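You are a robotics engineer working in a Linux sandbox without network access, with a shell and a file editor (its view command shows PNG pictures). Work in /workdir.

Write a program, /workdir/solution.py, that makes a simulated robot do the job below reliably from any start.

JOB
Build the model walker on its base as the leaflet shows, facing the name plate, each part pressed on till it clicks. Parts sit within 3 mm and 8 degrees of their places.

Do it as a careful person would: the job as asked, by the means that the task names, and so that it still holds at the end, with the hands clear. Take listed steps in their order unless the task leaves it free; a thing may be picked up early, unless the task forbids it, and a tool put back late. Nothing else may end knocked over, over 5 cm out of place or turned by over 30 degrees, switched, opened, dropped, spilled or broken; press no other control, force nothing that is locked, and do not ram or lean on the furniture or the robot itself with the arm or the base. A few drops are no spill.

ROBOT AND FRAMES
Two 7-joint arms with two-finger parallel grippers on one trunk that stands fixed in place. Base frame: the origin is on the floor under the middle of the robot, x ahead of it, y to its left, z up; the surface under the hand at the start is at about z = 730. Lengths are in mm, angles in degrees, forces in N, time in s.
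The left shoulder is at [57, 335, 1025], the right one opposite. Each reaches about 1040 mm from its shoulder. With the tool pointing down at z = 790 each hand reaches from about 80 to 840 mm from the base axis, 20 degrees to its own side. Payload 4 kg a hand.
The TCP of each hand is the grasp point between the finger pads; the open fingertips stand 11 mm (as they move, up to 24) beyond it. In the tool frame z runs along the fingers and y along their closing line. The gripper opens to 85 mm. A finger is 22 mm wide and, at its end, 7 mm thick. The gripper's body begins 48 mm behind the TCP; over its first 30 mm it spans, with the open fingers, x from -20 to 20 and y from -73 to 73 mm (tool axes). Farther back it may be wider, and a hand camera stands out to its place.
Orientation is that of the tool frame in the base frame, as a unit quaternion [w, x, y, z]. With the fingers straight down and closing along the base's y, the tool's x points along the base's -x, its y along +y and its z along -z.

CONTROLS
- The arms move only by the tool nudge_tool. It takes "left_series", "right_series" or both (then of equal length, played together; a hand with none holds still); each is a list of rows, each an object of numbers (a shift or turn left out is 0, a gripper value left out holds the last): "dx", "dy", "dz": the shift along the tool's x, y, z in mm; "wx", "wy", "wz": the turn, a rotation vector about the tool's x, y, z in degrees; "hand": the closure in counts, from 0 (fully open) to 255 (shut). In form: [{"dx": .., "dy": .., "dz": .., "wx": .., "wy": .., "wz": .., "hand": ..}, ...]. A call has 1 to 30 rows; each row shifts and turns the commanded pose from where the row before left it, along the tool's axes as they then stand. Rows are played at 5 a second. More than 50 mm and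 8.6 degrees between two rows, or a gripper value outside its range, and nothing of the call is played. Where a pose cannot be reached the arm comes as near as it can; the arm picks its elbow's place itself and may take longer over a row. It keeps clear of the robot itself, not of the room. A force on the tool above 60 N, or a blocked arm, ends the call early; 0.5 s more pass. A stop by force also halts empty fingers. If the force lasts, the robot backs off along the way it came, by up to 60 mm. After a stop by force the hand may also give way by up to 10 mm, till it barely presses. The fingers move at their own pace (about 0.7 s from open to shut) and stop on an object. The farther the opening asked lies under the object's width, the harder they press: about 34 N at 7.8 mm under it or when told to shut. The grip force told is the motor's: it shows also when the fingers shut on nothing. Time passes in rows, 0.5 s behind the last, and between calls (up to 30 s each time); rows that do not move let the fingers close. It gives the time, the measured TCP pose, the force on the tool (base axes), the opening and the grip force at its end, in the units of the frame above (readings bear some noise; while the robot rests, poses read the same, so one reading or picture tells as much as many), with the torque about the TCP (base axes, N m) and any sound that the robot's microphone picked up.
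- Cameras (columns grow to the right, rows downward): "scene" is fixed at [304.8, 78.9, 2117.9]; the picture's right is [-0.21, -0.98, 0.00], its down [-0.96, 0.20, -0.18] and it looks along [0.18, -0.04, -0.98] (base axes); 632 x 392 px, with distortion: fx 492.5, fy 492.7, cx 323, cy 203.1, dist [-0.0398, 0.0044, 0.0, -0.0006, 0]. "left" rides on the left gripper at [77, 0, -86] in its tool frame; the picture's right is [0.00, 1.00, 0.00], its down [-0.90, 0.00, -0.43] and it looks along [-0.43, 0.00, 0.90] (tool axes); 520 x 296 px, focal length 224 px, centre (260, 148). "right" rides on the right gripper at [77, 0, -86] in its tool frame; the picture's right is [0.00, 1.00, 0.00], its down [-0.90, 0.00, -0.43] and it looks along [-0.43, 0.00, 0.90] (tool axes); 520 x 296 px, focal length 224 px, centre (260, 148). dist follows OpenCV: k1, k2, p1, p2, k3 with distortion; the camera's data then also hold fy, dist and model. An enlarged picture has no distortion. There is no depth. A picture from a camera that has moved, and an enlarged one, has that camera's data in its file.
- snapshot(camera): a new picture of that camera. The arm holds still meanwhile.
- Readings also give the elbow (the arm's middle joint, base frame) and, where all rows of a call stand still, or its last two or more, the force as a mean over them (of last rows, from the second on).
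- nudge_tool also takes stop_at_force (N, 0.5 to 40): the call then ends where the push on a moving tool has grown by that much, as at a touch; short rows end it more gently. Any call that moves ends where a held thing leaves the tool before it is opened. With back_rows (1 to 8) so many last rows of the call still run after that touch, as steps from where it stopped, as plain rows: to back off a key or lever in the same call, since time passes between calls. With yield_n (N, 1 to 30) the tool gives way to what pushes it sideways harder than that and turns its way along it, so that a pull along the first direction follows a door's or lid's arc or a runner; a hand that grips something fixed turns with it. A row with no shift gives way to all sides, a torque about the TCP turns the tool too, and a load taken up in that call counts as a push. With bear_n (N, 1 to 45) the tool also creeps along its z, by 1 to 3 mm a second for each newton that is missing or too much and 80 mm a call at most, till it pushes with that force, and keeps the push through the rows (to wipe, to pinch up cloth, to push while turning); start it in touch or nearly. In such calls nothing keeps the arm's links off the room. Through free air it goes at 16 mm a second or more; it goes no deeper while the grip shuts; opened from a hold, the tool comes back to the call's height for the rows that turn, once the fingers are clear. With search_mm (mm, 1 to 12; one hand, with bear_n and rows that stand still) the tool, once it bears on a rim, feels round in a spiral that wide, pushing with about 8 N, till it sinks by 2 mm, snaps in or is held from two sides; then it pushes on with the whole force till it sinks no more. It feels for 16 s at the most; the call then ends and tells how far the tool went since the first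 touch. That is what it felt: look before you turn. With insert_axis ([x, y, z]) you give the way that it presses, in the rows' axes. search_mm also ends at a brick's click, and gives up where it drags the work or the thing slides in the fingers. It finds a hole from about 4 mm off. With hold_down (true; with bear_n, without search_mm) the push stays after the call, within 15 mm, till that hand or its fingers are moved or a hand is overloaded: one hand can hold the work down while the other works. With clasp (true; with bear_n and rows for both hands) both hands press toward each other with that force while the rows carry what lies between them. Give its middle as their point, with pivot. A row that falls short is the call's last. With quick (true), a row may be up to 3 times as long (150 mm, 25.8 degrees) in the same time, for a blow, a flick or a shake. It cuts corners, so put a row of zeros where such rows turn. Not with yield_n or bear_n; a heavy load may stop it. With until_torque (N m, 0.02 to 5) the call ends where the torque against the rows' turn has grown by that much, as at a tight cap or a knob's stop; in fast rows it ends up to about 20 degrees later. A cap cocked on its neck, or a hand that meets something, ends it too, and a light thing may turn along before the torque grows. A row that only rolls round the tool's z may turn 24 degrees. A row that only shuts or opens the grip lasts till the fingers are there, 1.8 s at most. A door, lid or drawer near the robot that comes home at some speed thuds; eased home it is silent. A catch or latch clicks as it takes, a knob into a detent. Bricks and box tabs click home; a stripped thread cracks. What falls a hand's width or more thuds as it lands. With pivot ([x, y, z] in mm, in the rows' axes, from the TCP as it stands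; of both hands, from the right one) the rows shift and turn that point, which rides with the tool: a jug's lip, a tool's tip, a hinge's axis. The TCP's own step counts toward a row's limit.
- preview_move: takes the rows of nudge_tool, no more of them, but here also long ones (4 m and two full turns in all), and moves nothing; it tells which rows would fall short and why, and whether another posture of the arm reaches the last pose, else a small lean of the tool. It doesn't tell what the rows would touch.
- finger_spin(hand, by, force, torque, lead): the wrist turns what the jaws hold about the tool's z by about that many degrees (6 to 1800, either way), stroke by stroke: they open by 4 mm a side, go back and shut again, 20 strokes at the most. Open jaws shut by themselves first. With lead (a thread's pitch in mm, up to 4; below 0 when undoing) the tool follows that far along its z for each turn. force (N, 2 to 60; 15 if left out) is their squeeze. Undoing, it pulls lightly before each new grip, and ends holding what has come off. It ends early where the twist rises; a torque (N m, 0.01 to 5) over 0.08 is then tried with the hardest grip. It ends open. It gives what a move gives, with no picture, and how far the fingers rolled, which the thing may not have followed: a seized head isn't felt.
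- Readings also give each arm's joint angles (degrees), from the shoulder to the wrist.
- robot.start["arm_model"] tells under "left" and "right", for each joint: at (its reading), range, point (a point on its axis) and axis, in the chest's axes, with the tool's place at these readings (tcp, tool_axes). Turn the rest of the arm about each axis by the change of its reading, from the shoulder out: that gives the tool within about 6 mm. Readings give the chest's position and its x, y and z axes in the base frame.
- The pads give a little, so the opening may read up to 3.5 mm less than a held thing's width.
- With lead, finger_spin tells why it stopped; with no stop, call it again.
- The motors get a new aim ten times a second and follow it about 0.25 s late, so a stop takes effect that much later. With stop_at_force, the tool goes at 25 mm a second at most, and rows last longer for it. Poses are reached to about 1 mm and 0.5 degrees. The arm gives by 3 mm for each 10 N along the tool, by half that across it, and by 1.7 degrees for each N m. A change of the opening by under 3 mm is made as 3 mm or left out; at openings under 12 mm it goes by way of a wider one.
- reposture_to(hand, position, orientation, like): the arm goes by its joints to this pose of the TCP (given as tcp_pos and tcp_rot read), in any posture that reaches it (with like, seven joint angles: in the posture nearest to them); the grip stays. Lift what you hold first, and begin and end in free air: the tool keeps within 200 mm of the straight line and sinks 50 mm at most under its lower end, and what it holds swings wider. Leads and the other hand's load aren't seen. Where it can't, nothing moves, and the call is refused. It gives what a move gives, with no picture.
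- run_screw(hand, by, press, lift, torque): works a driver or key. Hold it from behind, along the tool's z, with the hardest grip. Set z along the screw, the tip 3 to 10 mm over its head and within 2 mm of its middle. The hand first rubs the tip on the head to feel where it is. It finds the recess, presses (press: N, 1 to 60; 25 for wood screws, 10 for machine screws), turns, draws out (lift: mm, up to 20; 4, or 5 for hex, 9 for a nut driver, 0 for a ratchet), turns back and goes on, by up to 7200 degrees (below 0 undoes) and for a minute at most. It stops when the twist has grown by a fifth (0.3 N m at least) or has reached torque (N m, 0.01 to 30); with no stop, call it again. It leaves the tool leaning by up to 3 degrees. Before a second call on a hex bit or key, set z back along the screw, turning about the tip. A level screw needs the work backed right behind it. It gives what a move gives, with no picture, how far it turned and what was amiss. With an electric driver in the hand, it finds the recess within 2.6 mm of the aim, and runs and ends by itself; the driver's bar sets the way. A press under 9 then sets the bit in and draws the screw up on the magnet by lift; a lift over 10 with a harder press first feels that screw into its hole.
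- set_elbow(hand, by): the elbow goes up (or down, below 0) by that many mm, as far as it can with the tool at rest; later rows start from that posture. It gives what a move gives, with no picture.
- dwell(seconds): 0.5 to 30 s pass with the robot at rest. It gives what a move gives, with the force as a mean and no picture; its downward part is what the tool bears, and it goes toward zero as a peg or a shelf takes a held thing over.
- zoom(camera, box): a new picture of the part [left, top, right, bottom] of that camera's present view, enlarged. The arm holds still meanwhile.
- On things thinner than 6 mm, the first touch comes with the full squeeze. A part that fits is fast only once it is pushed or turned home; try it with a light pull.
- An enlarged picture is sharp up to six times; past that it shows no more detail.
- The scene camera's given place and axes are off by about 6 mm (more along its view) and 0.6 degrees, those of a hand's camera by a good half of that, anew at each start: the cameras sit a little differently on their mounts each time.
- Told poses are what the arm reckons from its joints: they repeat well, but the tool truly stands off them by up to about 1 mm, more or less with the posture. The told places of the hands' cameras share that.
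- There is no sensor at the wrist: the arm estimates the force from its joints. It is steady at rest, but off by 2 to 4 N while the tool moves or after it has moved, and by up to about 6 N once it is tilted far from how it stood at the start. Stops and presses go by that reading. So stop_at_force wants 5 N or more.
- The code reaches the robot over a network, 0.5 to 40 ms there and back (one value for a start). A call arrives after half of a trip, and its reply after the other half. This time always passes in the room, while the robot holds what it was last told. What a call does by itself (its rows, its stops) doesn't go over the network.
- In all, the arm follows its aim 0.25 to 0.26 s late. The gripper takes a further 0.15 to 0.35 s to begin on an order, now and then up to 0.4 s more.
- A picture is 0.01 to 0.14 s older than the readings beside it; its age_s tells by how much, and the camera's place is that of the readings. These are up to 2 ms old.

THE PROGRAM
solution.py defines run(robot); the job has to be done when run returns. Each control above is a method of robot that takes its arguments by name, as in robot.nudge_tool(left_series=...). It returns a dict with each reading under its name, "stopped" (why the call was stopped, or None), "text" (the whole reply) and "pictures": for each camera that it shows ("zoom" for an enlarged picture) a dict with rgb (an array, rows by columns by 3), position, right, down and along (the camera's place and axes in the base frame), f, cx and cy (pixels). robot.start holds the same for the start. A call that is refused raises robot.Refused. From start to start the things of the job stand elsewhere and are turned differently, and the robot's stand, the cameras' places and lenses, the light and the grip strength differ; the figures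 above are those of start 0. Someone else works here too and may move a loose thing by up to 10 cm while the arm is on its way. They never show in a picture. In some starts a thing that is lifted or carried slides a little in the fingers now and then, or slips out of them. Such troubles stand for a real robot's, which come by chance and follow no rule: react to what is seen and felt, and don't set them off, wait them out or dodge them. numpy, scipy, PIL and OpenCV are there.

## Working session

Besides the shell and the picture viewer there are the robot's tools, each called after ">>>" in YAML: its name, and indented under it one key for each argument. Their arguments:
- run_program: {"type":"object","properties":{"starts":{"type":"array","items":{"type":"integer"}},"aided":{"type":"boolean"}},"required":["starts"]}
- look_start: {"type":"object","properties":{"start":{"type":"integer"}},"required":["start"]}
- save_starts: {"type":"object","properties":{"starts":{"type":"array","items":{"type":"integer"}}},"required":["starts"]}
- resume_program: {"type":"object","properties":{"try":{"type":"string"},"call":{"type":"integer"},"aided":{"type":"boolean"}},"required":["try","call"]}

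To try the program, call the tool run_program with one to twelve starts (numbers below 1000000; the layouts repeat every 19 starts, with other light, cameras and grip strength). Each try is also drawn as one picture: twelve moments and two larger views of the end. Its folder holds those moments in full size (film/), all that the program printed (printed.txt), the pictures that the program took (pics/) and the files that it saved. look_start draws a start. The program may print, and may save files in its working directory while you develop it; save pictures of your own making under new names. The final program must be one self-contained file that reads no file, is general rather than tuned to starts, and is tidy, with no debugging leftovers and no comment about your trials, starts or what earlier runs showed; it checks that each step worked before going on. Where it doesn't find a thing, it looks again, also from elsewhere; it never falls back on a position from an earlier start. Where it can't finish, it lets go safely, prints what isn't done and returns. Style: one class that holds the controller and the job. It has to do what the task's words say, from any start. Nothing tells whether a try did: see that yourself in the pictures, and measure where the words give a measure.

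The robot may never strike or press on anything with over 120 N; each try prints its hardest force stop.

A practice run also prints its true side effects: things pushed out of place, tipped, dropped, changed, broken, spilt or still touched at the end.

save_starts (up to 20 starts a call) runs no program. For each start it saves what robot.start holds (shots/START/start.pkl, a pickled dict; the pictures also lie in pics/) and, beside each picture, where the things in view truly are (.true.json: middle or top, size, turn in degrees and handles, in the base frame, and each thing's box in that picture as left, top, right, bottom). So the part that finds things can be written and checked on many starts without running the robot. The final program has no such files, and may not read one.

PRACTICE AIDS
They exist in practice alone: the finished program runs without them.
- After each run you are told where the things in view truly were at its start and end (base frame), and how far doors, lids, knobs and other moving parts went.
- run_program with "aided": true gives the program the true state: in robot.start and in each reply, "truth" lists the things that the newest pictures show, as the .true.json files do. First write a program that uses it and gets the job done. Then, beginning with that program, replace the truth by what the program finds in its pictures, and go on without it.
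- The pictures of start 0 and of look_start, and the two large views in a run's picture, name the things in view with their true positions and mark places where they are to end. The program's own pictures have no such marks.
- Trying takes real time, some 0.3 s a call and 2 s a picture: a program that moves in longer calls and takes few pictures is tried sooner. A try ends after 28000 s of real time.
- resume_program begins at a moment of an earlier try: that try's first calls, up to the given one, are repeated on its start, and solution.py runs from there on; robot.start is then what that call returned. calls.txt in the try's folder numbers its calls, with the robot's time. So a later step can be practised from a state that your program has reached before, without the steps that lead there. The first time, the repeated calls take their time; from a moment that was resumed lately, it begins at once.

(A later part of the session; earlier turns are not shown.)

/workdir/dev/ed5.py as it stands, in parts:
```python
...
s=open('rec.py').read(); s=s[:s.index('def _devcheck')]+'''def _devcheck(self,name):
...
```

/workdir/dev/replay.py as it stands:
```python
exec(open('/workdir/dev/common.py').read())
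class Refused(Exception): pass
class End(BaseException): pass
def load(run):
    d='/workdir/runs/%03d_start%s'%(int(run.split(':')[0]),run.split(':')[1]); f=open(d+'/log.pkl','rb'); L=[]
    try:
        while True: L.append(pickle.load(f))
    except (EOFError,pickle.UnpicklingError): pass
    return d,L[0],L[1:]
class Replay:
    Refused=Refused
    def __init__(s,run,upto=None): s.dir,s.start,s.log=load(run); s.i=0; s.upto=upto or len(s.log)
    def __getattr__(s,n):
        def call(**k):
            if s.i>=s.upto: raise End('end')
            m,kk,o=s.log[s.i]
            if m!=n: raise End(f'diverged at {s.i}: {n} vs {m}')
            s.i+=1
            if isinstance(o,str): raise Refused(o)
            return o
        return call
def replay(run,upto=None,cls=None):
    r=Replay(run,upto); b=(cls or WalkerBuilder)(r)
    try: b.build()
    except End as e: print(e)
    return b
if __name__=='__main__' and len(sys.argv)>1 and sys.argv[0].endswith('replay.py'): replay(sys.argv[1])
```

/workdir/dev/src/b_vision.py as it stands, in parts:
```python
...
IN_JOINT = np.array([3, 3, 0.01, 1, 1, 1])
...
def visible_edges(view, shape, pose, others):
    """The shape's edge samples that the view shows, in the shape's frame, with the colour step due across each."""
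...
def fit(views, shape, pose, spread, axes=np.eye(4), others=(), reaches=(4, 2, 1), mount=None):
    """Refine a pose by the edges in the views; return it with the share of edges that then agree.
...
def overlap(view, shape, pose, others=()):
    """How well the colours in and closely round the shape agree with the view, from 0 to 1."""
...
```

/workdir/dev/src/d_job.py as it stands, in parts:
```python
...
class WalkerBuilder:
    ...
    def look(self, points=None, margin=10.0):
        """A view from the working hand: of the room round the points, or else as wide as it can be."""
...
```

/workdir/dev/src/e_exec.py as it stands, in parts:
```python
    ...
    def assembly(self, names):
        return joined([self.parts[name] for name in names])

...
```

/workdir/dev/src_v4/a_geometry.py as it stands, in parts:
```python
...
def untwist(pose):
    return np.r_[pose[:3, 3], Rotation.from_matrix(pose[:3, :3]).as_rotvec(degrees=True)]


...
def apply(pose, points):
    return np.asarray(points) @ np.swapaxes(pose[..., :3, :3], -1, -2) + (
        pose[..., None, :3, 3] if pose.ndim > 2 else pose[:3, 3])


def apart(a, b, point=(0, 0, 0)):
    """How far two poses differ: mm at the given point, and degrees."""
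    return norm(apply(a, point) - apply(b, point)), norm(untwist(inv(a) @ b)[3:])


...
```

```bash
cd /workdir/runs && cat 021_start16/say.txt | cut -c1-170 | sed -n 60,230p
```

```text
 249.4 s    square [ 0.9 -0.   0.8] 0.1 force [-1.6, -1.1, 0.8]
 250.2 s    square [0.2 0.1 1.1] 0.1 force [-0.3, -0.9, 1.1]
 253.8 s  the hip has clicked home
 253.8 s  torso: right 15>15 w43.1
 259.6 s    sight 1.46 moved [1.7 2.5]
 260.8 s    sight 1.48 moved [0.3 0.6]
 266.4 s    gap 42.9 of 43.1, force 36.8 off [-0.2 -0.8  0.3 -0.4 -0.1 -0.5]
 269.5 s    walker 1.39 changed [-0.  -0.3 -0.   0.   0.  -0.1]
 269.5 s    play 0.84 [-0.1  0.2  0.1] turned [ 0.1 -0.2 -0.1]
 269.5 s    held 1.45 1.45 fast changed [ 0.9  0.1  0.6 -0.  -0.   0. ]
 272.5 s    held 1.45 1.45 fast changed [-0.  0. -0. -0.  0.  0.]
 282.2 s    push 8.2/2 7.7/3 7.0/5 6.5/7 5.7/8 4.9/11 4.3/13 0.4/8 click
 283.3 s    aside [0. 0.] air [0.1 0.3 9.8] landed [-0.  -0.3  0.2]
 283.3 s    footing 0.76 changed [-0.6 -0.4 -0.   0.  -0.  -0. ]
 283.3 s    square [-1.2 -0.4  0.4] 0.6 force [-0.4, 0.4, -1.1]
 284.1 s    square [ 0.1 -0.6  0.6] 0.3 force [-0.9, 0.9, -1.0]
 284.9 s    square [-0.1 -0.3  0.5] 0.2 force [-0.6, -0.2, 0.9]
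 284.9 s    square [-0.1 -0.3  0.5] 0.2 force [-0.6, -0.2, 0.9]
 287.1 s  the torso has clicked home
 287.1 s  claw arm: left 22>22 w22, left 38>60 w22, left 15>15 w22
 302.7 s    sight 1.52 moved [0.9 0.3]
 303.8 s    sight 1.53 moved [0.5 0.2]
 307.2 s    gap 22.0 of 22, force 36.4 off [ 0.1 -0.   0.5  0.1 -0.   0. ]
 310.3 s    held 1.50 1.51 fast changed [ 0.2  0.3  0.2 -0.   0.   0. ]
 316.3 s  claw arm: left 38>60 w22, left 15>15 w22
 323.2 s    sight 1.40 moved [0.4 0.5]
 324.4 s    sight 1.45 moved [0.9 0.3]
 328.5 s    gap 22.0 of 22, force 36.6 off [-0.3 -0.1  0.  -0.1  0.2  0.1]
 332.0 s    held 1.22 1.43 LOOSE changed [-0.2 -0.   0.6 -0.   3.8 -0. ]
 338.6 s  claw arm: left 15>15 w22
 345.1 s    sight 1.36 moved [1.9 0.6]
 346.1 s    sight 1.42 moved [0.4 0.5]
 349.6 s    gap 22.0 of 22, force 36.9 off [ 0.7  0.2  0.2  0.  -0.   0. ]
 352.7 s  trouble: the hand fell short of its pose
 355.7 s  trouble: the hand fell short of its pose
 361.4 s  claw arm: left 1>1 w22
 370.8 s    sight 1.49 moved [4.6 0.5]
 371.9 s    sight 1.51 moved [0.2 0.3]
 375.5 s    gap 22.0 of 22, force 36.7 off [-0.1  0.3 -0.7 -0.1 -0.  -0.2]
 377.7 s  trouble: the claw arm slipped out of the fingers
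 378.8 s  looking for the claw arm
 380.7 s    from the hand: 1.37
 380.7 s    the claw arm is at [626.  76. 742.] up [ 0.99 -0.   -0.13]
 380.7 s  claw arm: left 22>22 w22, right 38>60 w22, right 1>1 w22
 393.8 s    sight 1.49 moved [0.8 0.4]
 394.9 s    sight 1.52 moved [0.4 0.1]
 399.2 s    gap 22.0 of 22, force 36.9 off [ 0.1 -0.1  0.1 -0.3  0.1  0.1]
 401.8 s    held 1.51 1.50 fast changed [ 0.5  0.3  0.5  0.   0.  -0. ]
 406.4 s  claw arm: left 38>60 w22, right 1>1 w22
 412.9 s    sight 1.44 moved [0.8 0.2]
 414.1 s    sight 1.50 moved [0.5 0.3]
 417.6 s    gap 22.0 of 22, force 36.6 off [-0.1  0.2  0.  -0.  -0.   0.1]
 422.6 s    held 1.45 1.47 fast changed [0.4 0.2 0.3 0.  0.  0. ]
 428.2 s  claw arm: left 30>30 w22
 433.6 s    sight 1.41 moved [1.1 0.7]
 434.6 s    sight 1.46 moved [0.4 0.6]
 438.0 s    gap 22.0 of 22, force 36.8 off [-0.5  0.2 -0.2  0.2 -0.1  0.1]
 440.7 s  trouble: the hand fell short of its pose
 443.7 s  trouble: the hand fell short of its pose
 449.7 s  claw arm: left 1>1 w22
 454.4 s    sight 1.42 moved [ 6.5 14.6]
 455.7 s    sight 1.43 moved [0.3 0.4]
 458.8 s    gap 22.0 of 22, force 37.0 off [-0.1  0.1  0.7 -0.   0.  -0.1]
 460.9 s    walker 1.01 changed [ 0.3  0.3 -0.   0.   0.   0.6]
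 460.9 s    play 0.11 [-0.4 -1.6 -0.1] turned [ 0.2 -0.4 -0.1]
 460.9 s    held 1.39 1.44 fast changed [ 0.   0.4  0.1 -0.1 -0.   0.1]
 465.1 s    held 1.34 1.37 fast changed [ 0.  -0.1  0.  -0.  -0.   0.1]
 473.4 s    push 9.3/1 8.8/3 8.5/6 8.3/8 8.1/10 tip
 474.3 s    aside [0. 0.] air [ 0.6 -0.8  9.6] landed [ 2.2 -1.2  8.4]
 480.8 s    push 8.5/3 7.9/5 7.6/8 7.4/9 7.3/12 tip
 481.7 s    aside [-0.5  1. ] air [-0.4  0.4  8.9] landed [0.7 1.1 7.9]
 487.4 s    push 7.9/3 7.7/5 7.5/7 7.5/9 tip
 488.3 s    aside [1.5 1. ] air [2.4 1.2 8.7] landed [2.3 1.4 7.9]
 493.3 s    push 8.5/1 8.3/3 8.0/6 tip
 494.2 s    aside [-1.5 -1. ] air [-1.4 -1.   8.7] landed [-1.3 -1.6  8.4]
 502.7 s    push 7.3/2 6.3/4 5.8/5 5.2/6 4.3/7 3.4/8 2.9/10 -0.6/8 click
 503.6 s    aside [0.  1.5] air [-0.2  1.3  8.4] landed [ 0.4  1.8 -0.1]
 503.6 s    footing 0.77 changed [ 0.2  0.5 -0.   0.  -0.   0.3]
 503.6 s    square [ 0.3  2.3 -0.4] 0.3 force [-0.5, 1.0, 1.3]
 504.5 s    square [ 0.2  0.9 -0. ] 0.2 force [0.3, 4.2, 1.9]
 505.2 s    square [ 0.1 -0.   0.4] 0.1 force [-0.1, 3.9, 1.4]
 505.2 s    square [ 0.1 -0.   0.4] 0.1 force [-0.1, 3.9, 1.4]
 507.2 s  the claw arm has clicked home
 507.2 s    check 1.33 base 0.70 hip 0.5,0.6/-0.3:0.69 tors 0.4,0.3/-0.8:0.85 claw -0.3,0.7/1.0:0.73
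 507.2 s  lamp arm: right 18>18 w22, right 27>45 w22
 521.6 s    sight 1.50 moved [2.2 1.1]
 522.8 s    sight 1.49 moved [0.2 0.9]
 526.4 s    gap 22.0 of 22, force 37.2 off [-0.4  0.   0.1 -0.3  0.   0.2]
 528.8 s    held 0.58 1.22 LOOSE changed [-2.4  0.1 -8.6 -0.9  6.5 -0.3]
 536.9 s  lamp arm: right 27>45 w22
 543.4 s    sight 1.46 moved [2.8 0.9]
 544.5 s    sight 1.42 moved [0.7 0.9]
 547.7 s    gap 22.0 of 22, force 36.9 off [ 0.   0.1  0.1 -0.   0.1 -0.1]
 550.0 s  trouble: the lamp arm slipped out of the fingers
 551.1 s  looking for the lamp arm
 557.3 s    from the hand: 1.36
 557.3 s    the lamp arm is at [ 572. -111.  742.] up [ 0.94 -0.01  0.33]
 557.3 s  lamp arm: right 11>60 w22, right 15>15 w22
 577.1 s    sight 1.51 moved [1.9 2. ]
 578.3 s    sight 1.50 moved [0.6 1. ]
 581.6 s    gap 22.0 of 22, force 36.8 off [ 0.2 -0.1 -0.3 -0.1  0.3 -0.1]
 584.6 s    held 1.28 1.30 fast changed [ 0.4 -0.1  0.4  0.   0.   0. ]
 589.2 s  lamp arm: right 15>15 w22
 594.8 s    sight 1.43 moved [1.7 1.2]
 595.8 s    sight 1.48 moved [0.7 0.7]
 599.4 s    gap 22.0 of 22, force 37.2 off [ 0.3 -0.3 -0.1 -0.1 -0.   0. ]
 602.0 s    walker 1.30 changed [ 0.   0.   0.  -0.  -0.  -0.5]
 602.0 s    play 0.72 [0.9 0.5 1.7] turned [-1.7 -1.6 -0.5]
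 602.0 s    held 1.44 1.45 fast changed [ 0.5  0.1  0.3  0.   0.  -0. ]
 605.1 s    held 1.44 1.45 fast changed [ 0.  0.  0.  0.  0. -0.]
 616.2 s    push 7.1/3 6.2/5 5.2/5 4.9/7 4.1/10 2.7/11 2.2/13 1.5/15 -1.9/12 click
 617.1 s    aside [0. 0.] air [ 0.9 -0.2  8.8] landed [ 1.2  0.5 -0.9]
 617.1 s    footing 0.73 changed [-0.4 -0.4 -0.   0.   0.  -0.2]
 617.1 s    square [1.4 0.7 0.4] 0.7 force [-3.1, -0.8, 2.8]
 618.0 s    square [0.6 0.2 0.8] 0.1 force [-0.3, 0.6, 0.9]
 618.7 s    square [-0.3  0.   0.5] 0.2 force [-0.7, 0.7, 2.7]
 618.7 s    square [-0.3  0.   0.5] 0.2 force [-0.7, 0.7, 2.7]
 620.9 s  the lamp arm has clicked home
 620.9 s    check 1.25 base 0.63 hip -0.4,-0.2/-0.3:0.00 tors -0.7,-0.3/0.3:0.70 claw -1.7,-0.2/1.4:0.73 lamp -0.3,-0.5/-0.3:0.74
 620.9 s  head: right 15>15 w26
 628.7 s    sight 1.46 moved [2.6 1.8]
 629.9 s    sight 1.48 moved [0.7 0.4]
 635.4 s    gap 26.0 of 26, force 37.4 off [ 0.3 -0.5  0.5  0.1 -0.1 -0.1]
 638.7 s    walker 1.34 changed [ 0.1 -1.1  0.   0.   0.  -0. ]
 638.7 s    play 0.70 [-0.5 -0.1  0.2] turned [-0.2  0.4  0.7]
 638.7 s    held 1.38 1.38 fast changed [ 0.8 -0.1  0.5 -0.   0.   0. ]
 642.0 s    held 1.37 1.38 fast changed [ 0.  0.  0. -0.  0.  0.]
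 649.1 s    push 10.0/3 9.9/5 9.8/8 tip
 650.0 s    aside [0. 0.] air [-0.1  0.7 10.4] landed [0.5 0.6 9.7]
 659.4 s    push 8.9/2 8.1/4 7.3/5 7.0/6 5.8/8 5.2/10 4.6/13 4.2/14 0.3/12 click
 660.3 s    aside [ 0.5 -1. ] air [ 0.1 -1.7 10.5] landed [ 1.  -0.8  0.4]
 660.3 s    footing 0.72 changed [-0.2 -0.4 -0.   0.   0.   0.2]
 660.3 s    square [ 0.  -0.4  0.7] 0.4 force [-0.7, 0.4, 3.5]
 661.2 s    square [ 0.  -0.5  0.8] 0.1 force [-1.2, 0.5, 2.5]
 661.9 s    square [-0.2 -0.1  0.8] 0.2 force [-0.9, -0.6, 4.4]
 662.6 s    square [0.  0.  0.8] 0.1 force [-1.3, -0.3, 5.9]
 668.9 s    square [0.  0.4 0.5] 0.1 force [-0.1, 0.1, 3.4]
 668.9 s    square [0.  0.4 0.5] 0.1 force [-0.1, 0.1, 3.4]
 668.9 s    square [0.  0.4 0.5] 0.1 force [-0.1, 0.1, 3.4]
 668.9 s    square [0.  0.4 0.5] 0.1 force [-0.1, 0.1, 3.4]
 671.5 s  the head has clicked home
 671.5 s    check 1.27 base 0.72 hip 0.1,-0.8/-0.3:0.82 tors -0.1,-1.0/-0.2:0.55 claw -0.5,0.2/0.6:0.79 lamp 0.2,-1.1/-0.5:0.72 head -0.0,-1.1/-0.1:0.71
 676.4 s  the walker is built
ERR bent 0.1,-0.3,0.4/0/0 stra 0.1,-1.1,0.4/-1/1 hip -0.4,-0.2,0.5/-2/0 tors -0.8,-1.1,0.5/-1/0 claw -0.5,0.5,0.2/1/2 lamp -0.8,-1.0,0.2/-1/1 head -0.4,-1.0,0.5/0/0
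```

```bash
cd /workdir/dev && cat calls.py | head -40; cat > dump.py <<'E'
import pickle,sys,numpy as np
run,st=sys.argv[1].split(':'); t0,t1=map(float,sys.argv[2:4])
f=open(f'/workdir/runs/{run}_start{st}/log.pkl','rb'); s=pickle.load(f)
i=0
while True:
    try: n,k,o=pickle.load(f)
    except EOFError: break
    i+=1
    if isinstance(o,str): print(i,n,'REFUSED',o[:200]); continue
    t=o.get('time_s')
    if t is not None: last=t
    if t0<=last<=t1:
        h='left' if 'left_series' in k or k.get('hand')=='left' or k.get('camera')=='left' else 'right'
        rows=k.get(h+'_series',[])
        print(i,n,last,h,len(rows),o.get(h+'_tcp_pos'),o.get(h+'_wrist_force'),o.get(h+'_finger_gap'),o.get('stopped'),o.get('heard'))
        if len(sys.argv)>4:
            print('    ',o['text'][:int(sys.argv[4])].replace('\n',' | '))
            if n=='nudge_tool': print('     ',[[round(r.get(a,0)) for a in ('dx','dy','dz','wx','wy','wz')] for r in rows])
E
OMP_NUM_THREADS=1 python3 dump.py 021:18 183 192 300; OMP_NUM_THREADS=1 python3 dump.py 021:16 349 362 400
```

```text
exec(open('/workdir/dev/replay.py').read())
d,st,L=load(sys.argv[1]); t0,t1=float(sys.argv[2]),float(sys.argv[3]); t=0; pics=[]
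for i,(n,k,o) in enumerate(L):
    if isinstance(o,dict) and 'time_s' in o: t=o['time_s']
    if t0<=t<=t1 and n!='preview_move':
        h='left' if 'left_series' in k or k.get('hand')=='left' else 'right'
        if isinstance(o,str): print(i+1,n,o[:100]); continue
        if n in('zoom','snapshot'):
            print(i+1,n,k); pics.append(list(o['pictures'].values())[0]['rgb'][...,::-1]); continue
        print(i+1,t,n[:5],h[0],len(k.get(h+'_series',[])),{a:b for a,b in k.items() if 'series' not in a and a not in('insert_axis','position','orientation','like','hand')} or '',o[h+'_tcp_pos'],o[h+'_wrist_force'],o[h+'_moment'],o[h+'_finger_gap'],o.get('heard',''),(o['stopped'] or '')[:200])
if pics: tiles([(255*(p/255.)**.75).astype('u1') for p in pics],'/workdir/dev/o.png',2)
135 nudge_tool 184.1 right 1 [530.5, -48.5, 815.6] [-1.1, -1.3, -1.3] 18.0 None None
     time_s: 184.1 | left_tcp_pos: [430.4, 470.6, 991.6] | left_tcp_rot: [-0.001, 0.598, 0.802, 0.001] | left_wrist_force: [0.9, 3.0, 0.6] | left_mean force: [0.92, 3.08, 0.69] | left_moment: [-0.56, 0.06, 0.02] | left_finger_gap: 85.2 | left_gripper_force: 0.0 | left_joint angles: [-56.9, 22.3, -49.7, 98.0, 18.3, 68.2,
      [[0, 0, 0, 0, 0, 0]]
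136 preview_move 184.1 right 14 None None None None None
     every row is in reach
137 nudge_tool 187.6 right 14 [656.6, -35.8, 869.8] [0.1, -1.0, -0.1] 18.3 None pop
     time_s: 187.6 | left_tcp_pos: [430.1, 470.5, 991.7] | left_tcp_rot: [-0.001, 0.598, 0.802, 0.001] | left_wrist_force: [1.0, 1.2, 1.1] | left_moment: [-0.26, 0.07, -0.08] | left_finger_gap: 85.2 | left_gripper_force: 0.0 | left_joint angles: [-56.9, 22.3, -49.7, 98.0, 18.3, 68.3, -104.2] | left_elbow: [138.0, 463.9,
      [[3, 0, -13, 0, 0, 0], [5, -11, 1, 2, -1, -7], [6, -11, 1, 2, -1, -7], [8, -10, 0, 2, -1, -7], [10, -9, -3, 2, 0, -7], [11, -7, -3, 2, 0, -7], [12, -6, -3, 2, 0, -7], [12, -4, -3, 2, 0, -7], [12, -2, -28, 1, 0, -4], [13, -1, -28, 1, 0, -4], [15, -1, -8, 2, 1, -7], [12, 0, 3, 2, 1, -7], [-7, 0, 27, 0, 0, 0], [-7, 0, 27, 0, 0, 0]]
138 zoom 187.6 right 0 None None None None None
     2.14 times; it has an f, cx and cy of its own
139 zoom 187.6 right 0 None None None None None
     3.10 times; it has an f, cx and cy of its own
140 preview_move 187.6 right 6 None None None None None
     right hand would fall short: row 6 (row 6: joint 4 at its end (1 is at the shoulder); short by 28.0 mm and 3.0 degrees; no clear posture reaches the last pose from here; it does with the tool turned by [4.0, -14.0, 1.0] degrees about the base axes)
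141 preview_move 187.6 right 25 None None None None None
     right hand would fall short: row 15, 16, 17, 18, 19, 20, 21, 22, 23, 24, 25 (row 15: joint 7 at its end (1 is at the shoulder); short by 1.0 mm and 5.0 degrees; no clear posture reaches the last pose from here; it does with the tool turned by [4.0, -14.0, 1.0] degrees about the base axes)
142 preview_move 187.6 right 8 None None None None None
     every row is in reach
299 nudge_tool 349.6 left 1 [537.0, 123.2, 799.2] [-0.5, 0.6, -0.7] 22.0 None None
     time_s: 349.6 | left_tcp_pos: [537.0, 123.2, 799.2] | left_tcp_rot: [-0.034, 0.958, 0.256, 0.126] | left_wrist_force: [-0.5, 0.6, -0.7] | left_mean force: [-0.56, 0.54, -0.81] | left_moment: [-0.11, -0.13, -0.05] | left_finger_gap: 22.0 | left_gripper_force: 36.9 | left_joint angles: [11.7, 45.9, -30.9, 98.6, 52.8, 46.0, -102.9] | left_elbow: [355.0, 274.9, 1320.1] | right_tcp_pos: [430.6, -470.8, 991.3] | right_tcp_ro
      [[0, 0, 0, 0, 0, 0]]
300 preview_move 349.6 left 12 None None None None None
     every row is in reach
301 nudge_tool 352.7 left 12 [601.8, -55.7, 930.5] [-0.3, -5.4, 9.8] 25.3 None None
     time_s: 352.7 | left_tcp_pos: [601.8, -55.7, 930.5] | left_tcp_rot: [-0.012, 0.987, 0.088, 0.134] | left_wrist_force: [-0.3, -5.4, 9.8] | left_moment: [0.11, -0.28, -0.01] | left_finger_gap: 25.3 | left_gripper_force: 36.4 | left_joint angles: [24.7, 52.7, -40.7, 57.5, 46.9, 74.2, -72.3] | left_elbow: [365.0, 198.0, 1283.0] | right_tcp_pos: [430.2, -471.0, 991.3] | right_tcp_rot: [0.0, 0.932, -0.362, 0.0] | right_wrist
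      [[4, 0, -13, 0, 0, 0], [-3, 23, -2, -1, 0, 2], [1, 23, -15, -1, 0, 2], [2, 23, -15, -1, 0, 2], [7, 12, -28, 0, 0, 1], [7, 12, -28, 0, 0, 1], [7, 12, -25, 0, 0, 1], [7, 12, -25, 0, 0, 1], [3, 23, -8, -1, 0, 2], [2, 23, 1, -1, 0, 2], [3, 23, 1, -1, 0, 2], [-11, 0, 43, 0, 0, 0]]
302 preview_move 352.7 left 11 None None None None None
     every row is in reach
303 nudge_tool 355.7 left 11 [529.9, 132.2, 809.5] [0.8, -0.5, -1.0] 22.0 None None
     time_s: 355.7 | left_tcp_pos: [529.9, 132.2, 809.5] | left_tcp_rot: [0.001, 0.992, 0.002, 0.126] | left_wrist_force: [0.8, -0.5, -1.0] | left_moment: [0.06, 0.03, -0.08] | left_finger_gap: 22.0 | left_gripper_force: 36.8 | left_joint angles: [1.3, 43.9, -38.9, 105.6, 58.8, 39.1, -76.6] | left_elbow: [349.0, 330.0, 1330.9] | right_tcp_pos: [430.6, -470.7, 991.2] | right_tcp_rot: [0.0, 0.932, -0.362, 0.0] | right_wrist_f
      [[9, 0, -32, 0, 0, 0], [-4, -21, -1, 0, 0, 1], [-4, -21, -1, 0, 0, 1], [-5, -21, -1, 0, 0, 1], [-8, -21, 10, 0, 0, 1], [-14, -10, 40, 0, 0, 1], [-14, -10, 40, 0, 0, 1], [-9, -21, 10, 0, 0, 1], [-10, -21, 10, 0, 0, 1], [-10, -21, 10, 0, 0, 1], [-10, -20, 10, 0, 0, 1]]
304 preview_move 355.7 left 2 None None None None None
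     every row is in reach
305 nudge_tool 356.9 left 2 [531.2, 127.1, 818.3] [-0.8, 0.7, -1.3] 22.0 None None
     time_s: 356.9 | left_tcp_pos: [531.2, 127.1, 818.3] | left_tcp_rot: [-0.002, 0.992, -0.001, 0.13] | left_wrist_force: [-0.8, 0.7, -1.3] | left_moment: [-0.09, -0.2, -0.3] | left_finger_gap: 22.0 | left_gripper_force: 36.8 | left_joint angles: [1.8, 43.2, -39.5, 104.9, 58.0, 40.3, -75.8] | left_elbow: [345.0, 328.1, 1334.0] | right_tcp_pos: [430.6, -470.8, 991.4] | right_tcp_rot: [0.0, 0.932, -0.362, 0.0] | right_wrist_
      [[1, 0, -4, 0, 0, 0], [2, 5, -5, 0, 1, 0]]
306 nudge_tool 359.2 left 9 [531.1, 127.4, 794.6] [-1.1, -0.3, 0.1] 22.0 None None
     time_s: 359.2 | left_tcp_pos: [531.1, 127.4, 794.6] | left_tcp_rot: [-0.001, 0.992, -0.002, 0.13] | left_wrist_force: [-1.1, -0.3, 0.1] | left_moment: [0.05, -0.23, -0.02] | left_finger_gap: 22.0 | left_gripper_force: 36.2 | left_joint angles: [3.6, 45.2, -36.4, 105.9, 61.1, 37.1, -78.9] | left_elbow: [355.1, 318.0, 1323.9] | right_tcp_pos: [430.6, -470.8, 991.3] | right_tcp_rot: [0.0, 0.932, -0.362, 0.0] | right_wrist
      [[-1, 0, 3, 0, 0, 0], [-1, 0, 3, 0, 0, 0], [-1, 0, 3, 0, 0, 0], [-1, 0, 3, 0, 0, 0], [-1, 0, 3, 0, 0, 0], [-1, 0, 3, 0, 0, 0], [-1, 0, 3, 0, 0, 0], [-1, 0, 3, 0, 0, 0], [-1, 0, 3, 0, 0, 0]]
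307 nudge_tool 360.3 left 1 [531.6, 127.1, 794.8] [0.1, -0.1, -0.1] 34.1 None None
     time_s: 360.3 | left_tcp_pos: [531.6, 127.1, 794.8] | left_tcp_rot: [-0.001, 0.992, -0.002, 0.13] | left_wrist_force: [0.1, -0.1, -0.1] | left_mean force: [-0.15, -0.19, -0.04] | left_moment: [-0.06, -0.08, -0.03] | left_finger_gap: 34.1 | left_gripper_force: 0.1 | left_joint angles: [3.6, 45.2, -36.5, 105.8, 61.0, 37.2, -78.8] | left_elbow: [356.0, 318.1, 1324.0] | right_tcp_pos: [430.6, -470.8, 991.3] | right_tcp_rot
      [[0, 0, 0, 0, 0, 0]]
308 nudge_tool 361.4 left 3 [522.8, 127.5, 827.9] [-1.0, 0.4, -0.5] 34.1 None None
     time_s: 361.4 | left_tcp_pos: [522.8, 127.5, 827.9] | left_tcp_rot: [-0.001, 0.991, -0.002, 0.131] | left_wrist_force: [-1.0, 0.4, -0.5] | left_moment: [-0.01, -0.3, -0.24] | left_finger_gap: 34.1 | left_gripper_force: 0.1 | left_joint angles: [1.8, 41.3, -39.6, 106.1, 56.4, 40.2, -75.3] | left_elbow: [335.0, 328.1, 1342.9] | right_tcp_pos: [430.6, -470.8, 991.3] | right_tcp_rot: [0.0, 0.932, -0.362, 0.0] | right_wrist
      [[0, 0, -12, 0, 0, 0], [0, 0, -12, 0, 0, 0], [0, 0, -12, 0, 0, 0]]
309 preview_move 361.4 left 23 None None None None None
     every row is in reach
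```

```bash
cd /workdir/dev && OMP_NUM_THREADS=1 python3 calls.py 021:18 179 190
```

```text
130 180.0 nudge r 1  [526.6, -42.6, 844.3] [-1.7, 0.6, -0.1] [-0.1, -0.22, 0.22] 33.9  
131 zoom {'camera': 'right', 'box': [195, 127, 303, 188]}
133 182.2 nudge r 6 {'stop_at_force': 9} [530.6, -49.9, 813.6] [-1.4, 0.3, -0.9] [-0.04, -0.26, 0.24] 33.9  
134 182.9 nudge r 1  [530.6, -48.6, 815.4] [-1.3, -1.1, -1.7] [0.14, -0.23, 0.22] 33.9  
135 184.1 nudge r 1  [530.5, -48.5, 815.6] [-1.1, -1.3, -1.3] [0.17, -0.19, 0.21] 18.0  
137 187.6 nudge r 14  [656.6, -35.8, 869.8] [0.1, -1.0, -0.1] [0.06, 0.01, -0.04] 18.3 pop 
138 zoom {'camera': 'right', 'box': [108, 47, 350, 185]}
139 zoom {'camera': 'right', 'box': [167, 132, 335, 227]}
```

```bash
cd /workdir/dev && OMP_NUM_THREADS=1 python3 calls.py 021:16 458 466; cat replay.py; cat ed1.py | head -20
```

```text
389 458.8 nudge l 1  [535.4, 131.4, 801.9] [-0.3, 2.1, -0.1] [-0.18, -0.1, 0.02] 22.0  
391 460.9 nudge l 7  [604.3, 40.6, 922.3] [-1.2, 2.0, -1.7] [-0.37, -0.16, -0.11] 22.0  
392 zoom {'camera': 'left', 'box': [229, 102, 438, 222]}
393 zoom {'camera': 'left', 'box': [130, 108, 353, 234]}
395 464.2 nudge l 4  [649.6, -4.0, 910.8] [-1.2, 0.6, -1.0] [-0.02, 0.0, -0.1] 22.0  
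397 465.1 nudge l 2 {'stop_at_force': 9} [649.6, -4.5, 900.6] [-1.2, 0.6, -0.6] [-0.08, -0.21, 0.07] 22.0  
398 zoom {'camera': 'left', 'box': [129, 108, 353, 235]}
exec(open('/workdir/dev/common.py').read())
class Refused(Exception): pass
class End(BaseException): pass
def load(run):
    d='/workdir/runs/%03d_start%s'%(int(run.split(':')[0]),run.split(':')[1]); f=open(d+'/log.pkl','rb'); L=[]
    try:
        while True: L.append(pickle.load(f))
    except (EOFError,pickle.UnpicklingError): pass
    return d,L[0],L[1:]
class Replay:
    Refused=Refused
    def __init__(s,run,upto=None): s.dir,s.start,s.log=load(run); s.i=0; s.upto=upto or len(s.log)
    def __getattr__(s,n):
        def call(**k):
            if s.i>=s.upto: raise End('end')
            m,kk,o=s.log[s.i]
            if m!=n: raise End(f'diverged at {s.i}: {n} vs {m}')
            s.i+=1
            if isinstance(o,str): raise Refused(o)
            return o
        return call
def replay(run,upto=None,cls=None):
    r=Replay(run,upto); b=(cls or WalkerBuilder)(r)
    try: b.build()
    except End as e: print(e)
    return b
if __name__=='__main__' and len(sys.argv)>1 and sys.argv[0].endswith('replay.py'): replay(sys.argv[1])
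def sub(f,a,b,n=1):
    p='/workdir/dev/src/'+f; s=open(p).read(); assert s.count(a)>=1,(f,a); assert n==0 or s.count(a)==n,(f,a,s.count(a)); open(p,'w').write(s.replace(a,b))
def between(f,a,b,new):
    p='/workdir/dev/src/'+f; s=open(p).read(); i=s.index(a); j=s.index(b,i); open(p,'w').write(s[:i]+new+s[j:])
```

View /workdir/dev/o.png

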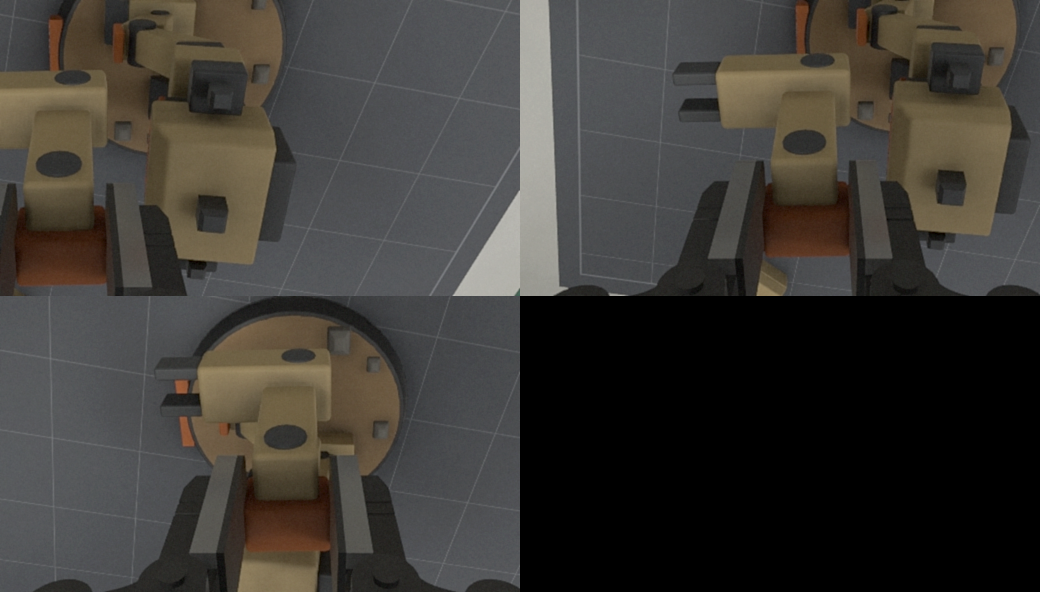

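```bash
cd /workdir/dev && cat common.py; cat > t30.py <<'E'
exec(open('/workdir/dev/replay.py').read())
class B(WalkerBuilder):
    def see_mounted(s,view,names,walker,spread):
        r=super().see_mounted(view,names,walker,spread)
        if spread is IN_JOINT and len(names)==1:
            others=[(s.parts[n], walker@s.parts[n].seat) for n in s.built if n not in names]+s.others('walker')
            A=s.assembly(names); o=f"{s.reading['time_s']} {names[0][:6]} {r[1]:.2f} {untwist(inv(walker)@r[0])[3:].round(1)} {(apply(r[0],A.centre)-apply(walker,A.centre)).round(1)}"
            for sp,re in (([4,4,.5,3,3,3],(7,4,2,1)),):
                p,a=fit([view],A,walker,np.array(sp),others=others,reaches=re)
                o+=f" | {a:.2f} {untwist(inv(walker)@p)[3:].round(1)} {(apply(p,A.centre)-apply(walker,A.centre)).round(1)}"
            print(o)
        return r
    def say(s,t): pass
    def devcheck(s,name):
        if name in ('lamp arm','head','claw arm'): s.look(apply(s.poses['walker'],s.shapes['walker'].corners),8)
replay(sys.argv[1],cls=B)
E
for s in 16 106 108; do (OMP_NUM_THREADS=1 python3 t30.py 021:$s > t30_$s.txt 2>&1 &) ; done; sleep 120; tail -n 30 t30_*.txt; nproc
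```

```text
import time,pickle,glob,json,sys,os
exec(''.join(open(f).read() for f in sorted(glob.glob('/workdir/dev/src/[a-z]_*.py'))))
np.set_printoptions(precision=2,suppress=True,linewidth=170)
TN=dict(zip(['model base','bent model leg','straight model leg','model hip block','model torso','claw arm','lamp arm','model head'],['base','bent leg','straight leg','hip','torso','claw arm','lamp arm','head']))
def truthposes(things,K):
    out={}
    for t in things:
        if t['name'] in TN:
            n=TN[t['name']]; T=turn('z',t['yaw']+(180 if t['tilt']>90 else 0))@turn('y',-t['tilt']); V=np.vstack([b.corners for b in K[n].bodies])
            T[:3,3]=np.array(t['centre'])-T[:3,:3]@((V.min(0)+V.max(0))/2); out[n]=T
    return out
def overlay(rgb,view,items,scale=1):
    im=cv2.resize((255*(rgb[...,::-1]/255.)**.75).astype('u1'),None,fx=scale,fy=scale,interpolation=cv2.INTER_CUBIC)
    for i,(sh,T) in enumerate(items):
        e=visible_edges(view,sh,T,[x for j,x in enumerate(items) if j!=i])
        for p in project(view,apply(T,e.points)): cv2.circle(im,tuple((((p+.5)*scale-.5)*16).astype(int)),10,[(0,255,0),(255,255,0),(255,0,255)][i%3],-1,cv2.LINE_AA,4)
    return im
def tiles(T,out,c=3):
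    h,w=max(t.shape[0] for t in T),max(t.shape[1] for t in T); T=[np.pad(t,((0,h-t.shape[0]),(0,w-t.shape[1]),(0,0))) for t in T]
    while len(T)%c: T.append(T[0]*0)
    cv2.imwrite(out,np.vstack([np.hstack(T[i:i+c]) for i in range(0,len(T),c)]))
==> t30_106.txt <==
255.1 bent l 0.71 [-1.1  0.4  0.4] [-0.7  0.5  0. ] | 0.71 [-1.1  0.4  0.5] [-0.6  0.5  0.3]
255.1 straig 0.80 [-0.1  0.2 -0. ] [-0.  0.  0.] | 0.80 [-0.1  0.2 -0. ] [-0.   0.1  0.2]
348.3 hip 0.78 [ 2.2 -0.   1. ] [ 0.4 -1.1  0. ] | 0.81 [3.  0.4 1. ] [ 0.5 -0.7  0.7]
451.3 torso 0.81 [-0.8  0.1 -0.2] [0.8 0.2 0. ] | 0.81 [-0.9  0.1 -0.2] [0.7 0.2 0.1]
512.9 torso 0.84 [ 0.4 -0.3 -0.4] [ 0.6 -0.4 -0. ] | 0.84 [ 0.5 -0.3 -0.5] [ 0.7 -0.4 -0.1]
556.3 torso 0.76 [ 1.2  0.3 -0. ] [0.6 0.1 0. ] | 0.81 [ 1.7 -0.1 -0.1] [ 1.  -0.2  0.3]

==> t30_108.txt <==
250.8 bent l 0.80 [-0.7 -0.2  0.1] [0.5 0.1 0. ] | 0.78 [-0.7 -0.1  0.2] [0.5 0.1 0.1]
250.8 straig 0.89 [ 0.9 -0.3  0.4] [ 0.2  0.2 -0. ] | 0.89 [ 0.9 -0.3  0.6] [ 0.2  0.2 -0.1]
294.3 hip 0.86 [ 0.1 -0.1 -0.2] [-0.   0.8  0. ] | 0.87 [ 0.1 -0.2 -0.2] [-0.1  0.9  0.2]
363.2 torso 0.78 [-0.1  0.1  0.4] [-0.5 -0.1  0. ] | 0.78 [-0.1  0.1  0.5] [-0.4 -0.1  0.2]
412.4 torso 0.78 [-1.4 -1.8  0.2] [0.8 0.2 0. ] | 0.81 [-1.5 -2.2 -0. ] [0.9 0.7 0.7]
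445.1 torso 0.66 [-1.5  1.5  0.7] [0.6 0.1 0. ] | 0.63 [-1.8  0.3  0.6] [0.6 1.1 0.1]

==> t30_16.txt <==
2
```

```bash
sleep 45; cd /workdir/dev; cat t30_16.txt; grep -h "check\|square" ../runs/021_start106/say.txt | tail -22; grep -h "check" ../runs/021_start108/say.txt
```

```text
233.2 bent l 0.75 [-0.8  0.5 -0.7] [-0.   0.8  0. ] | 0.75 [-0.8  0.5 -0.8] [-0.1  0.8  0.3]
233.2 straig 0.77 [-0.4  0.2  0.1] [ 0.1  0.2 -0. ] | 0.77 [-0.4  0.2  0.1] [ 0.1  0.2 -0.1]
269.5 hip 0.84 [ 0.1 -0.2 -0.1] [-0.2  0.1  0. ] | 0.84 [ 0.1 -0.3 -0.2] [-0.2  0.2  0.1]
460.9 torso 0.11 [ 0.2 -0.4 -0.1] [-0.7 -1.8  0. ] | 0.72 [ 6.4  1.1 -1.1] [-0.2  3.3  0.7]
602.0 torso 0.72 [-1.7 -1.6 -0.5] [-0.2  0.8  0. ] | 0.74 [-1.7 -1.8 -0.6] [-0.5  1.   0.8]
638.7 torso 0.70 [-0.2  0.4  0.7] [-0.3  0.2  0. ] | 0.72 [-0.2 -0.3  0.8] [-0.8  0.   0. ]
 365.3 s    square [-0.1 -0.2  1.1] 0.3 force [0.9, -0.9, 2.8]
 366.1 s    square [-0.1 -0.2  1.1] 0.4 force [0.7, -1.2, 3.8]
 366.8 s    square [-0.   0.2  1.2] 0.4 force [-0.4, -0.2, 4.2]
 466.2 s    square [ 2.2  0.9 -0.3] 0.3 force [-1.5, 1.3, 2.4]
 467.2 s    square [ 0.3  0.1 -0. ] 0.5 force [1.1, 0.5, -0.2]
 467.2 s    square [ 0.3  0.1 -0. ] 0.5 force [1.1, 0.5, -0.2]
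 467.2 s    square [ 0.3  0.1 -0. ] 0.5 force [1.1, 0.5, -0.2]
 469.5 s    check 1.33 base 0.67 hip 0.0,-0.1/-0.3:0.00 tors 0.4,-0.0/-0.4:0.72 claw -0.1,-0.0/-0.3:0.70
 530.7 s    square [ 1.  -1.8 -1. ] 0.7 force [0.0, -0.8, 1.9]
 531.7 s    square [ 0.1 -0.8  0.1] 0.3 force [0.5, -2.0, 0.2]
 532.4 s    square [ 0.3 -0.6  0.2] 0.2 force [-0.3, -2.3, 0.1]
 532.4 s    square [ 0.3 -0.6  0.2] 0.2 force [-0.3, -2.3, 0.1]
 534.9 s    check 1.27 base 0.73 hip 0.2,0.4/-1.1:0.00 tors -0.6,0.4/-1.0:0.63 claw -0.8,1.4/-1.2:0.68 lamp 0.4,-0.6/-0.5:0.80
 580.2 s    square [-1.4  0.   1.2] 0.9 force [0.3, -2.0, -3.6]
 581.2 s    square [ 0.1 -0.4  1.3] 0.3 force [-1.4, 0.3, -0.5]
 582.7 s    square [-0.  -0.4  1.3] 0.3 force [-0.7, -0.3, 2.8]
 583.5 s    square [-0.1 -0.4  1.3] 0.4 force [-0.6, -0.5, 4.4]
 589.7 s    square [-0.4  0.   1.2] 0.3 force [0.2, -0.6, 5.6]
 590.5 s    square [0.2 0.2 1.3] 0.2 force [0.1, -0.8, 6.8]
 591.2 s    square [-0.   0.1  1.3] 0.3 force [0.6, -0.7, 6.6]
 592.1 s    square [ 0.2 -0.1  1.3] 0.4 force [0.2, 0.8, 6.6]
 595.5 s    check 1.34 base 0.83 hip 1.3,0.4/0.4:0.49 tors -0.4,0.8/0.1:0.68 claw -0.7,0.1/0.3:0.82 lamp 0.2,0.5/0.7:0.83 head -0.5,0.8/0.2:0.77
 389.1 s    check 1.28 base 0.71 hip -0.3,0.3/0.1:0.00 tors -0.2,0.8/0.3:0.81 claw -0.7,0.2/0.8:0.83
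 429.5 s    check 1.29 base 0.63 hip -1.5,0.9/0.4:0.00 tors -0.8,-0.3/0.5:0.82 claw -1.5,-0.5/0.5:0.86 lamp 0.3,-0.2/-0.2:0.67
 473.3 s    check 1.31 base 0.72 hip 0.0,-0.5/0.7:0.82 tors 0.7,-0.3/1.1:0.64 claw 0.1,-0.1/0.9:0.78 lamp 0.9,0.5/0.5:0.72 head 0.7,-0.3/0.6:0.75
```

```bash
cd /workdir/dev && cp -r src src_v5 && cat > t31.py <<'E'
exec(open('/workdir/dev/replay.py').read())
class B(WalkerBuilder):
    def probe(s,view,name):
        W=s.poses['walker']; others=[(s.parts[n], W@s.parts[n].seat) for n in s.built if n!=name]+s.others('walker'); A=s.assembly([name]); o=[]
        for re in ((4,2,1),(7,4,2,1)):
            p,a=fit([view],A,W,np.array([4,4,.3,3,3,3]),others=others,reaches=re); o.append((a,overlap(view,A,p,others),apart(p,W,apply(s.parts[name].seat,s.parts[name].centre))[0],visible_edges(view,A,p,others).worth.sum()))
        a,ov,d,w=max(o); return f" {name[:4]} {a:.2f}/{ov:.2f}/{d:.0f}/{w:.0f}"
    def see_mounted(s,view,names,walker,spread):
        r=super().see_mounted(view,names,walker,spread)
        if spread is IN_JOINT and names[0]!='straight leg':
            print(s.reading['time_s'],'NEG',s.probe(view,s.held.name),' POS',''.join(s.probe(view,n) for n in s.built[1:][-3:]),flush=True)
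        return r
    def say(s,t): pass
    def devcheck(s,name):
        if name in ('lamp arm','head','claw arm'):
            view=s.look(apply(s.poses['walker'],s.shapes['walker'].corners),8)
            print('  after',name,'NEG',''.join(s.probe(view,n) for n in s.parts if n not in s.built),' POS',''.join(s.probe(view,n) for n in s.built[4:]),flush=True)
replay(sys.argv[1],cls=B)
E
for s in 106 108; do (OMP_NUM_THREADS=1 python3 t31.py 021:$s > t31_$s.txt 2>&1 &) ; done; sleep 150; tail -n 30 t31_*.txt
```

```text
==> t31_106.txt <==
255.1 NEG  hip 0.13/0.22/0/175  POS  bent 0.71/0.91/1/210 stra 0.80/0.92/2/220
348.3 NEG  tors 0.26/0.44/1/279  POS  bent 0.60/0.90/3/143 stra 0.64/0.94/2/70 hip 0.82/0.98/2/164
451.3 NEG  claw 0.10/0.00/4/45  POS  stra 0.85/0.65/2/79 hip 0.81/0.91/0/54 tors 0.81/0.96/0/257
  after claw arm NEG  lamp 0.08/0.00/2/90 head 0.31/0.86/8/91  POS  tors 0.72/0.95/1/185 claw 0.72/0.97/1/106
512.9 NEG  lamp 0.15/0.00/5/112  POS  hip 0.00/0.78/0/4 tors 0.84/0.96/0/108 claw 0.84/0.91/3/95
  after lamp arm NEG  head 0.33/0.77/8/92  POS  tors 0.65/0.94/1/153 claw 0.71/0.91/1/25 lamp 0.80/0.96/1/175
556.3 NEG  head 0.45/0.80/6/106  POS  tors 0.88/0.90/1/250 claw 0.74/0.98/2/165 lamp 0.78/0.95/1/151
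  after head NEG   POS  tors 0.68/0.92/0/124 claw 0.82/0.97/0/121 lamp 0.83/0.97/1/122 head 0.77/0.98/0/86

==> t31_108.txt <==
250.8 NEG  hip 0.14/0.09/2/158  POS  bent 0.79/0.88/1/254 stra 0.89/0.78/0/141
294.3 NEG  tors 0.16/0.40/2/158  POS  bent 0.81/0.88/1/129 stra 0.71/0.91/1/104 hip 0.87/0.97/1/210
363.2 NEG  claw 0.06/0.00/2/111  POS  stra 0.96/0.00/2/34 hip 0.93/0.75/0/13 tors 0.76/0.97/0/258
  after claw arm NEG  lamp 0.16/0.00/4/84 head 0.20/0.87/3/94  POS  tors 0.82/0.98/1/183 claw 0.84/0.96/1/122
412.4 NEG  lamp 0.10/0.18/3/126  POS  hip 0.83/0.87/0/62 tors 0.80/0.96/1/263 claw 0.79/0.91/1/126
  after lamp arm NEG  head 0.42/0.81/5/111  POS  tors 0.83/0.89/1/168 claw 0.86/0.93/2/117 lamp 0.67/0.97/1/126
445.1 NEG  head 0.39/0.73/10/107  POS  tors 0.63/0.92/0/182 claw 0.76/0.95/3/124 lamp 0.79/0.94/1/174
  after head NEG   POS  tors 0.63/0.92/1/160 claw 0.81/0.97/1/156 lamp 0.72/0.95/1/172 head 0.77/0.96/1/88
```

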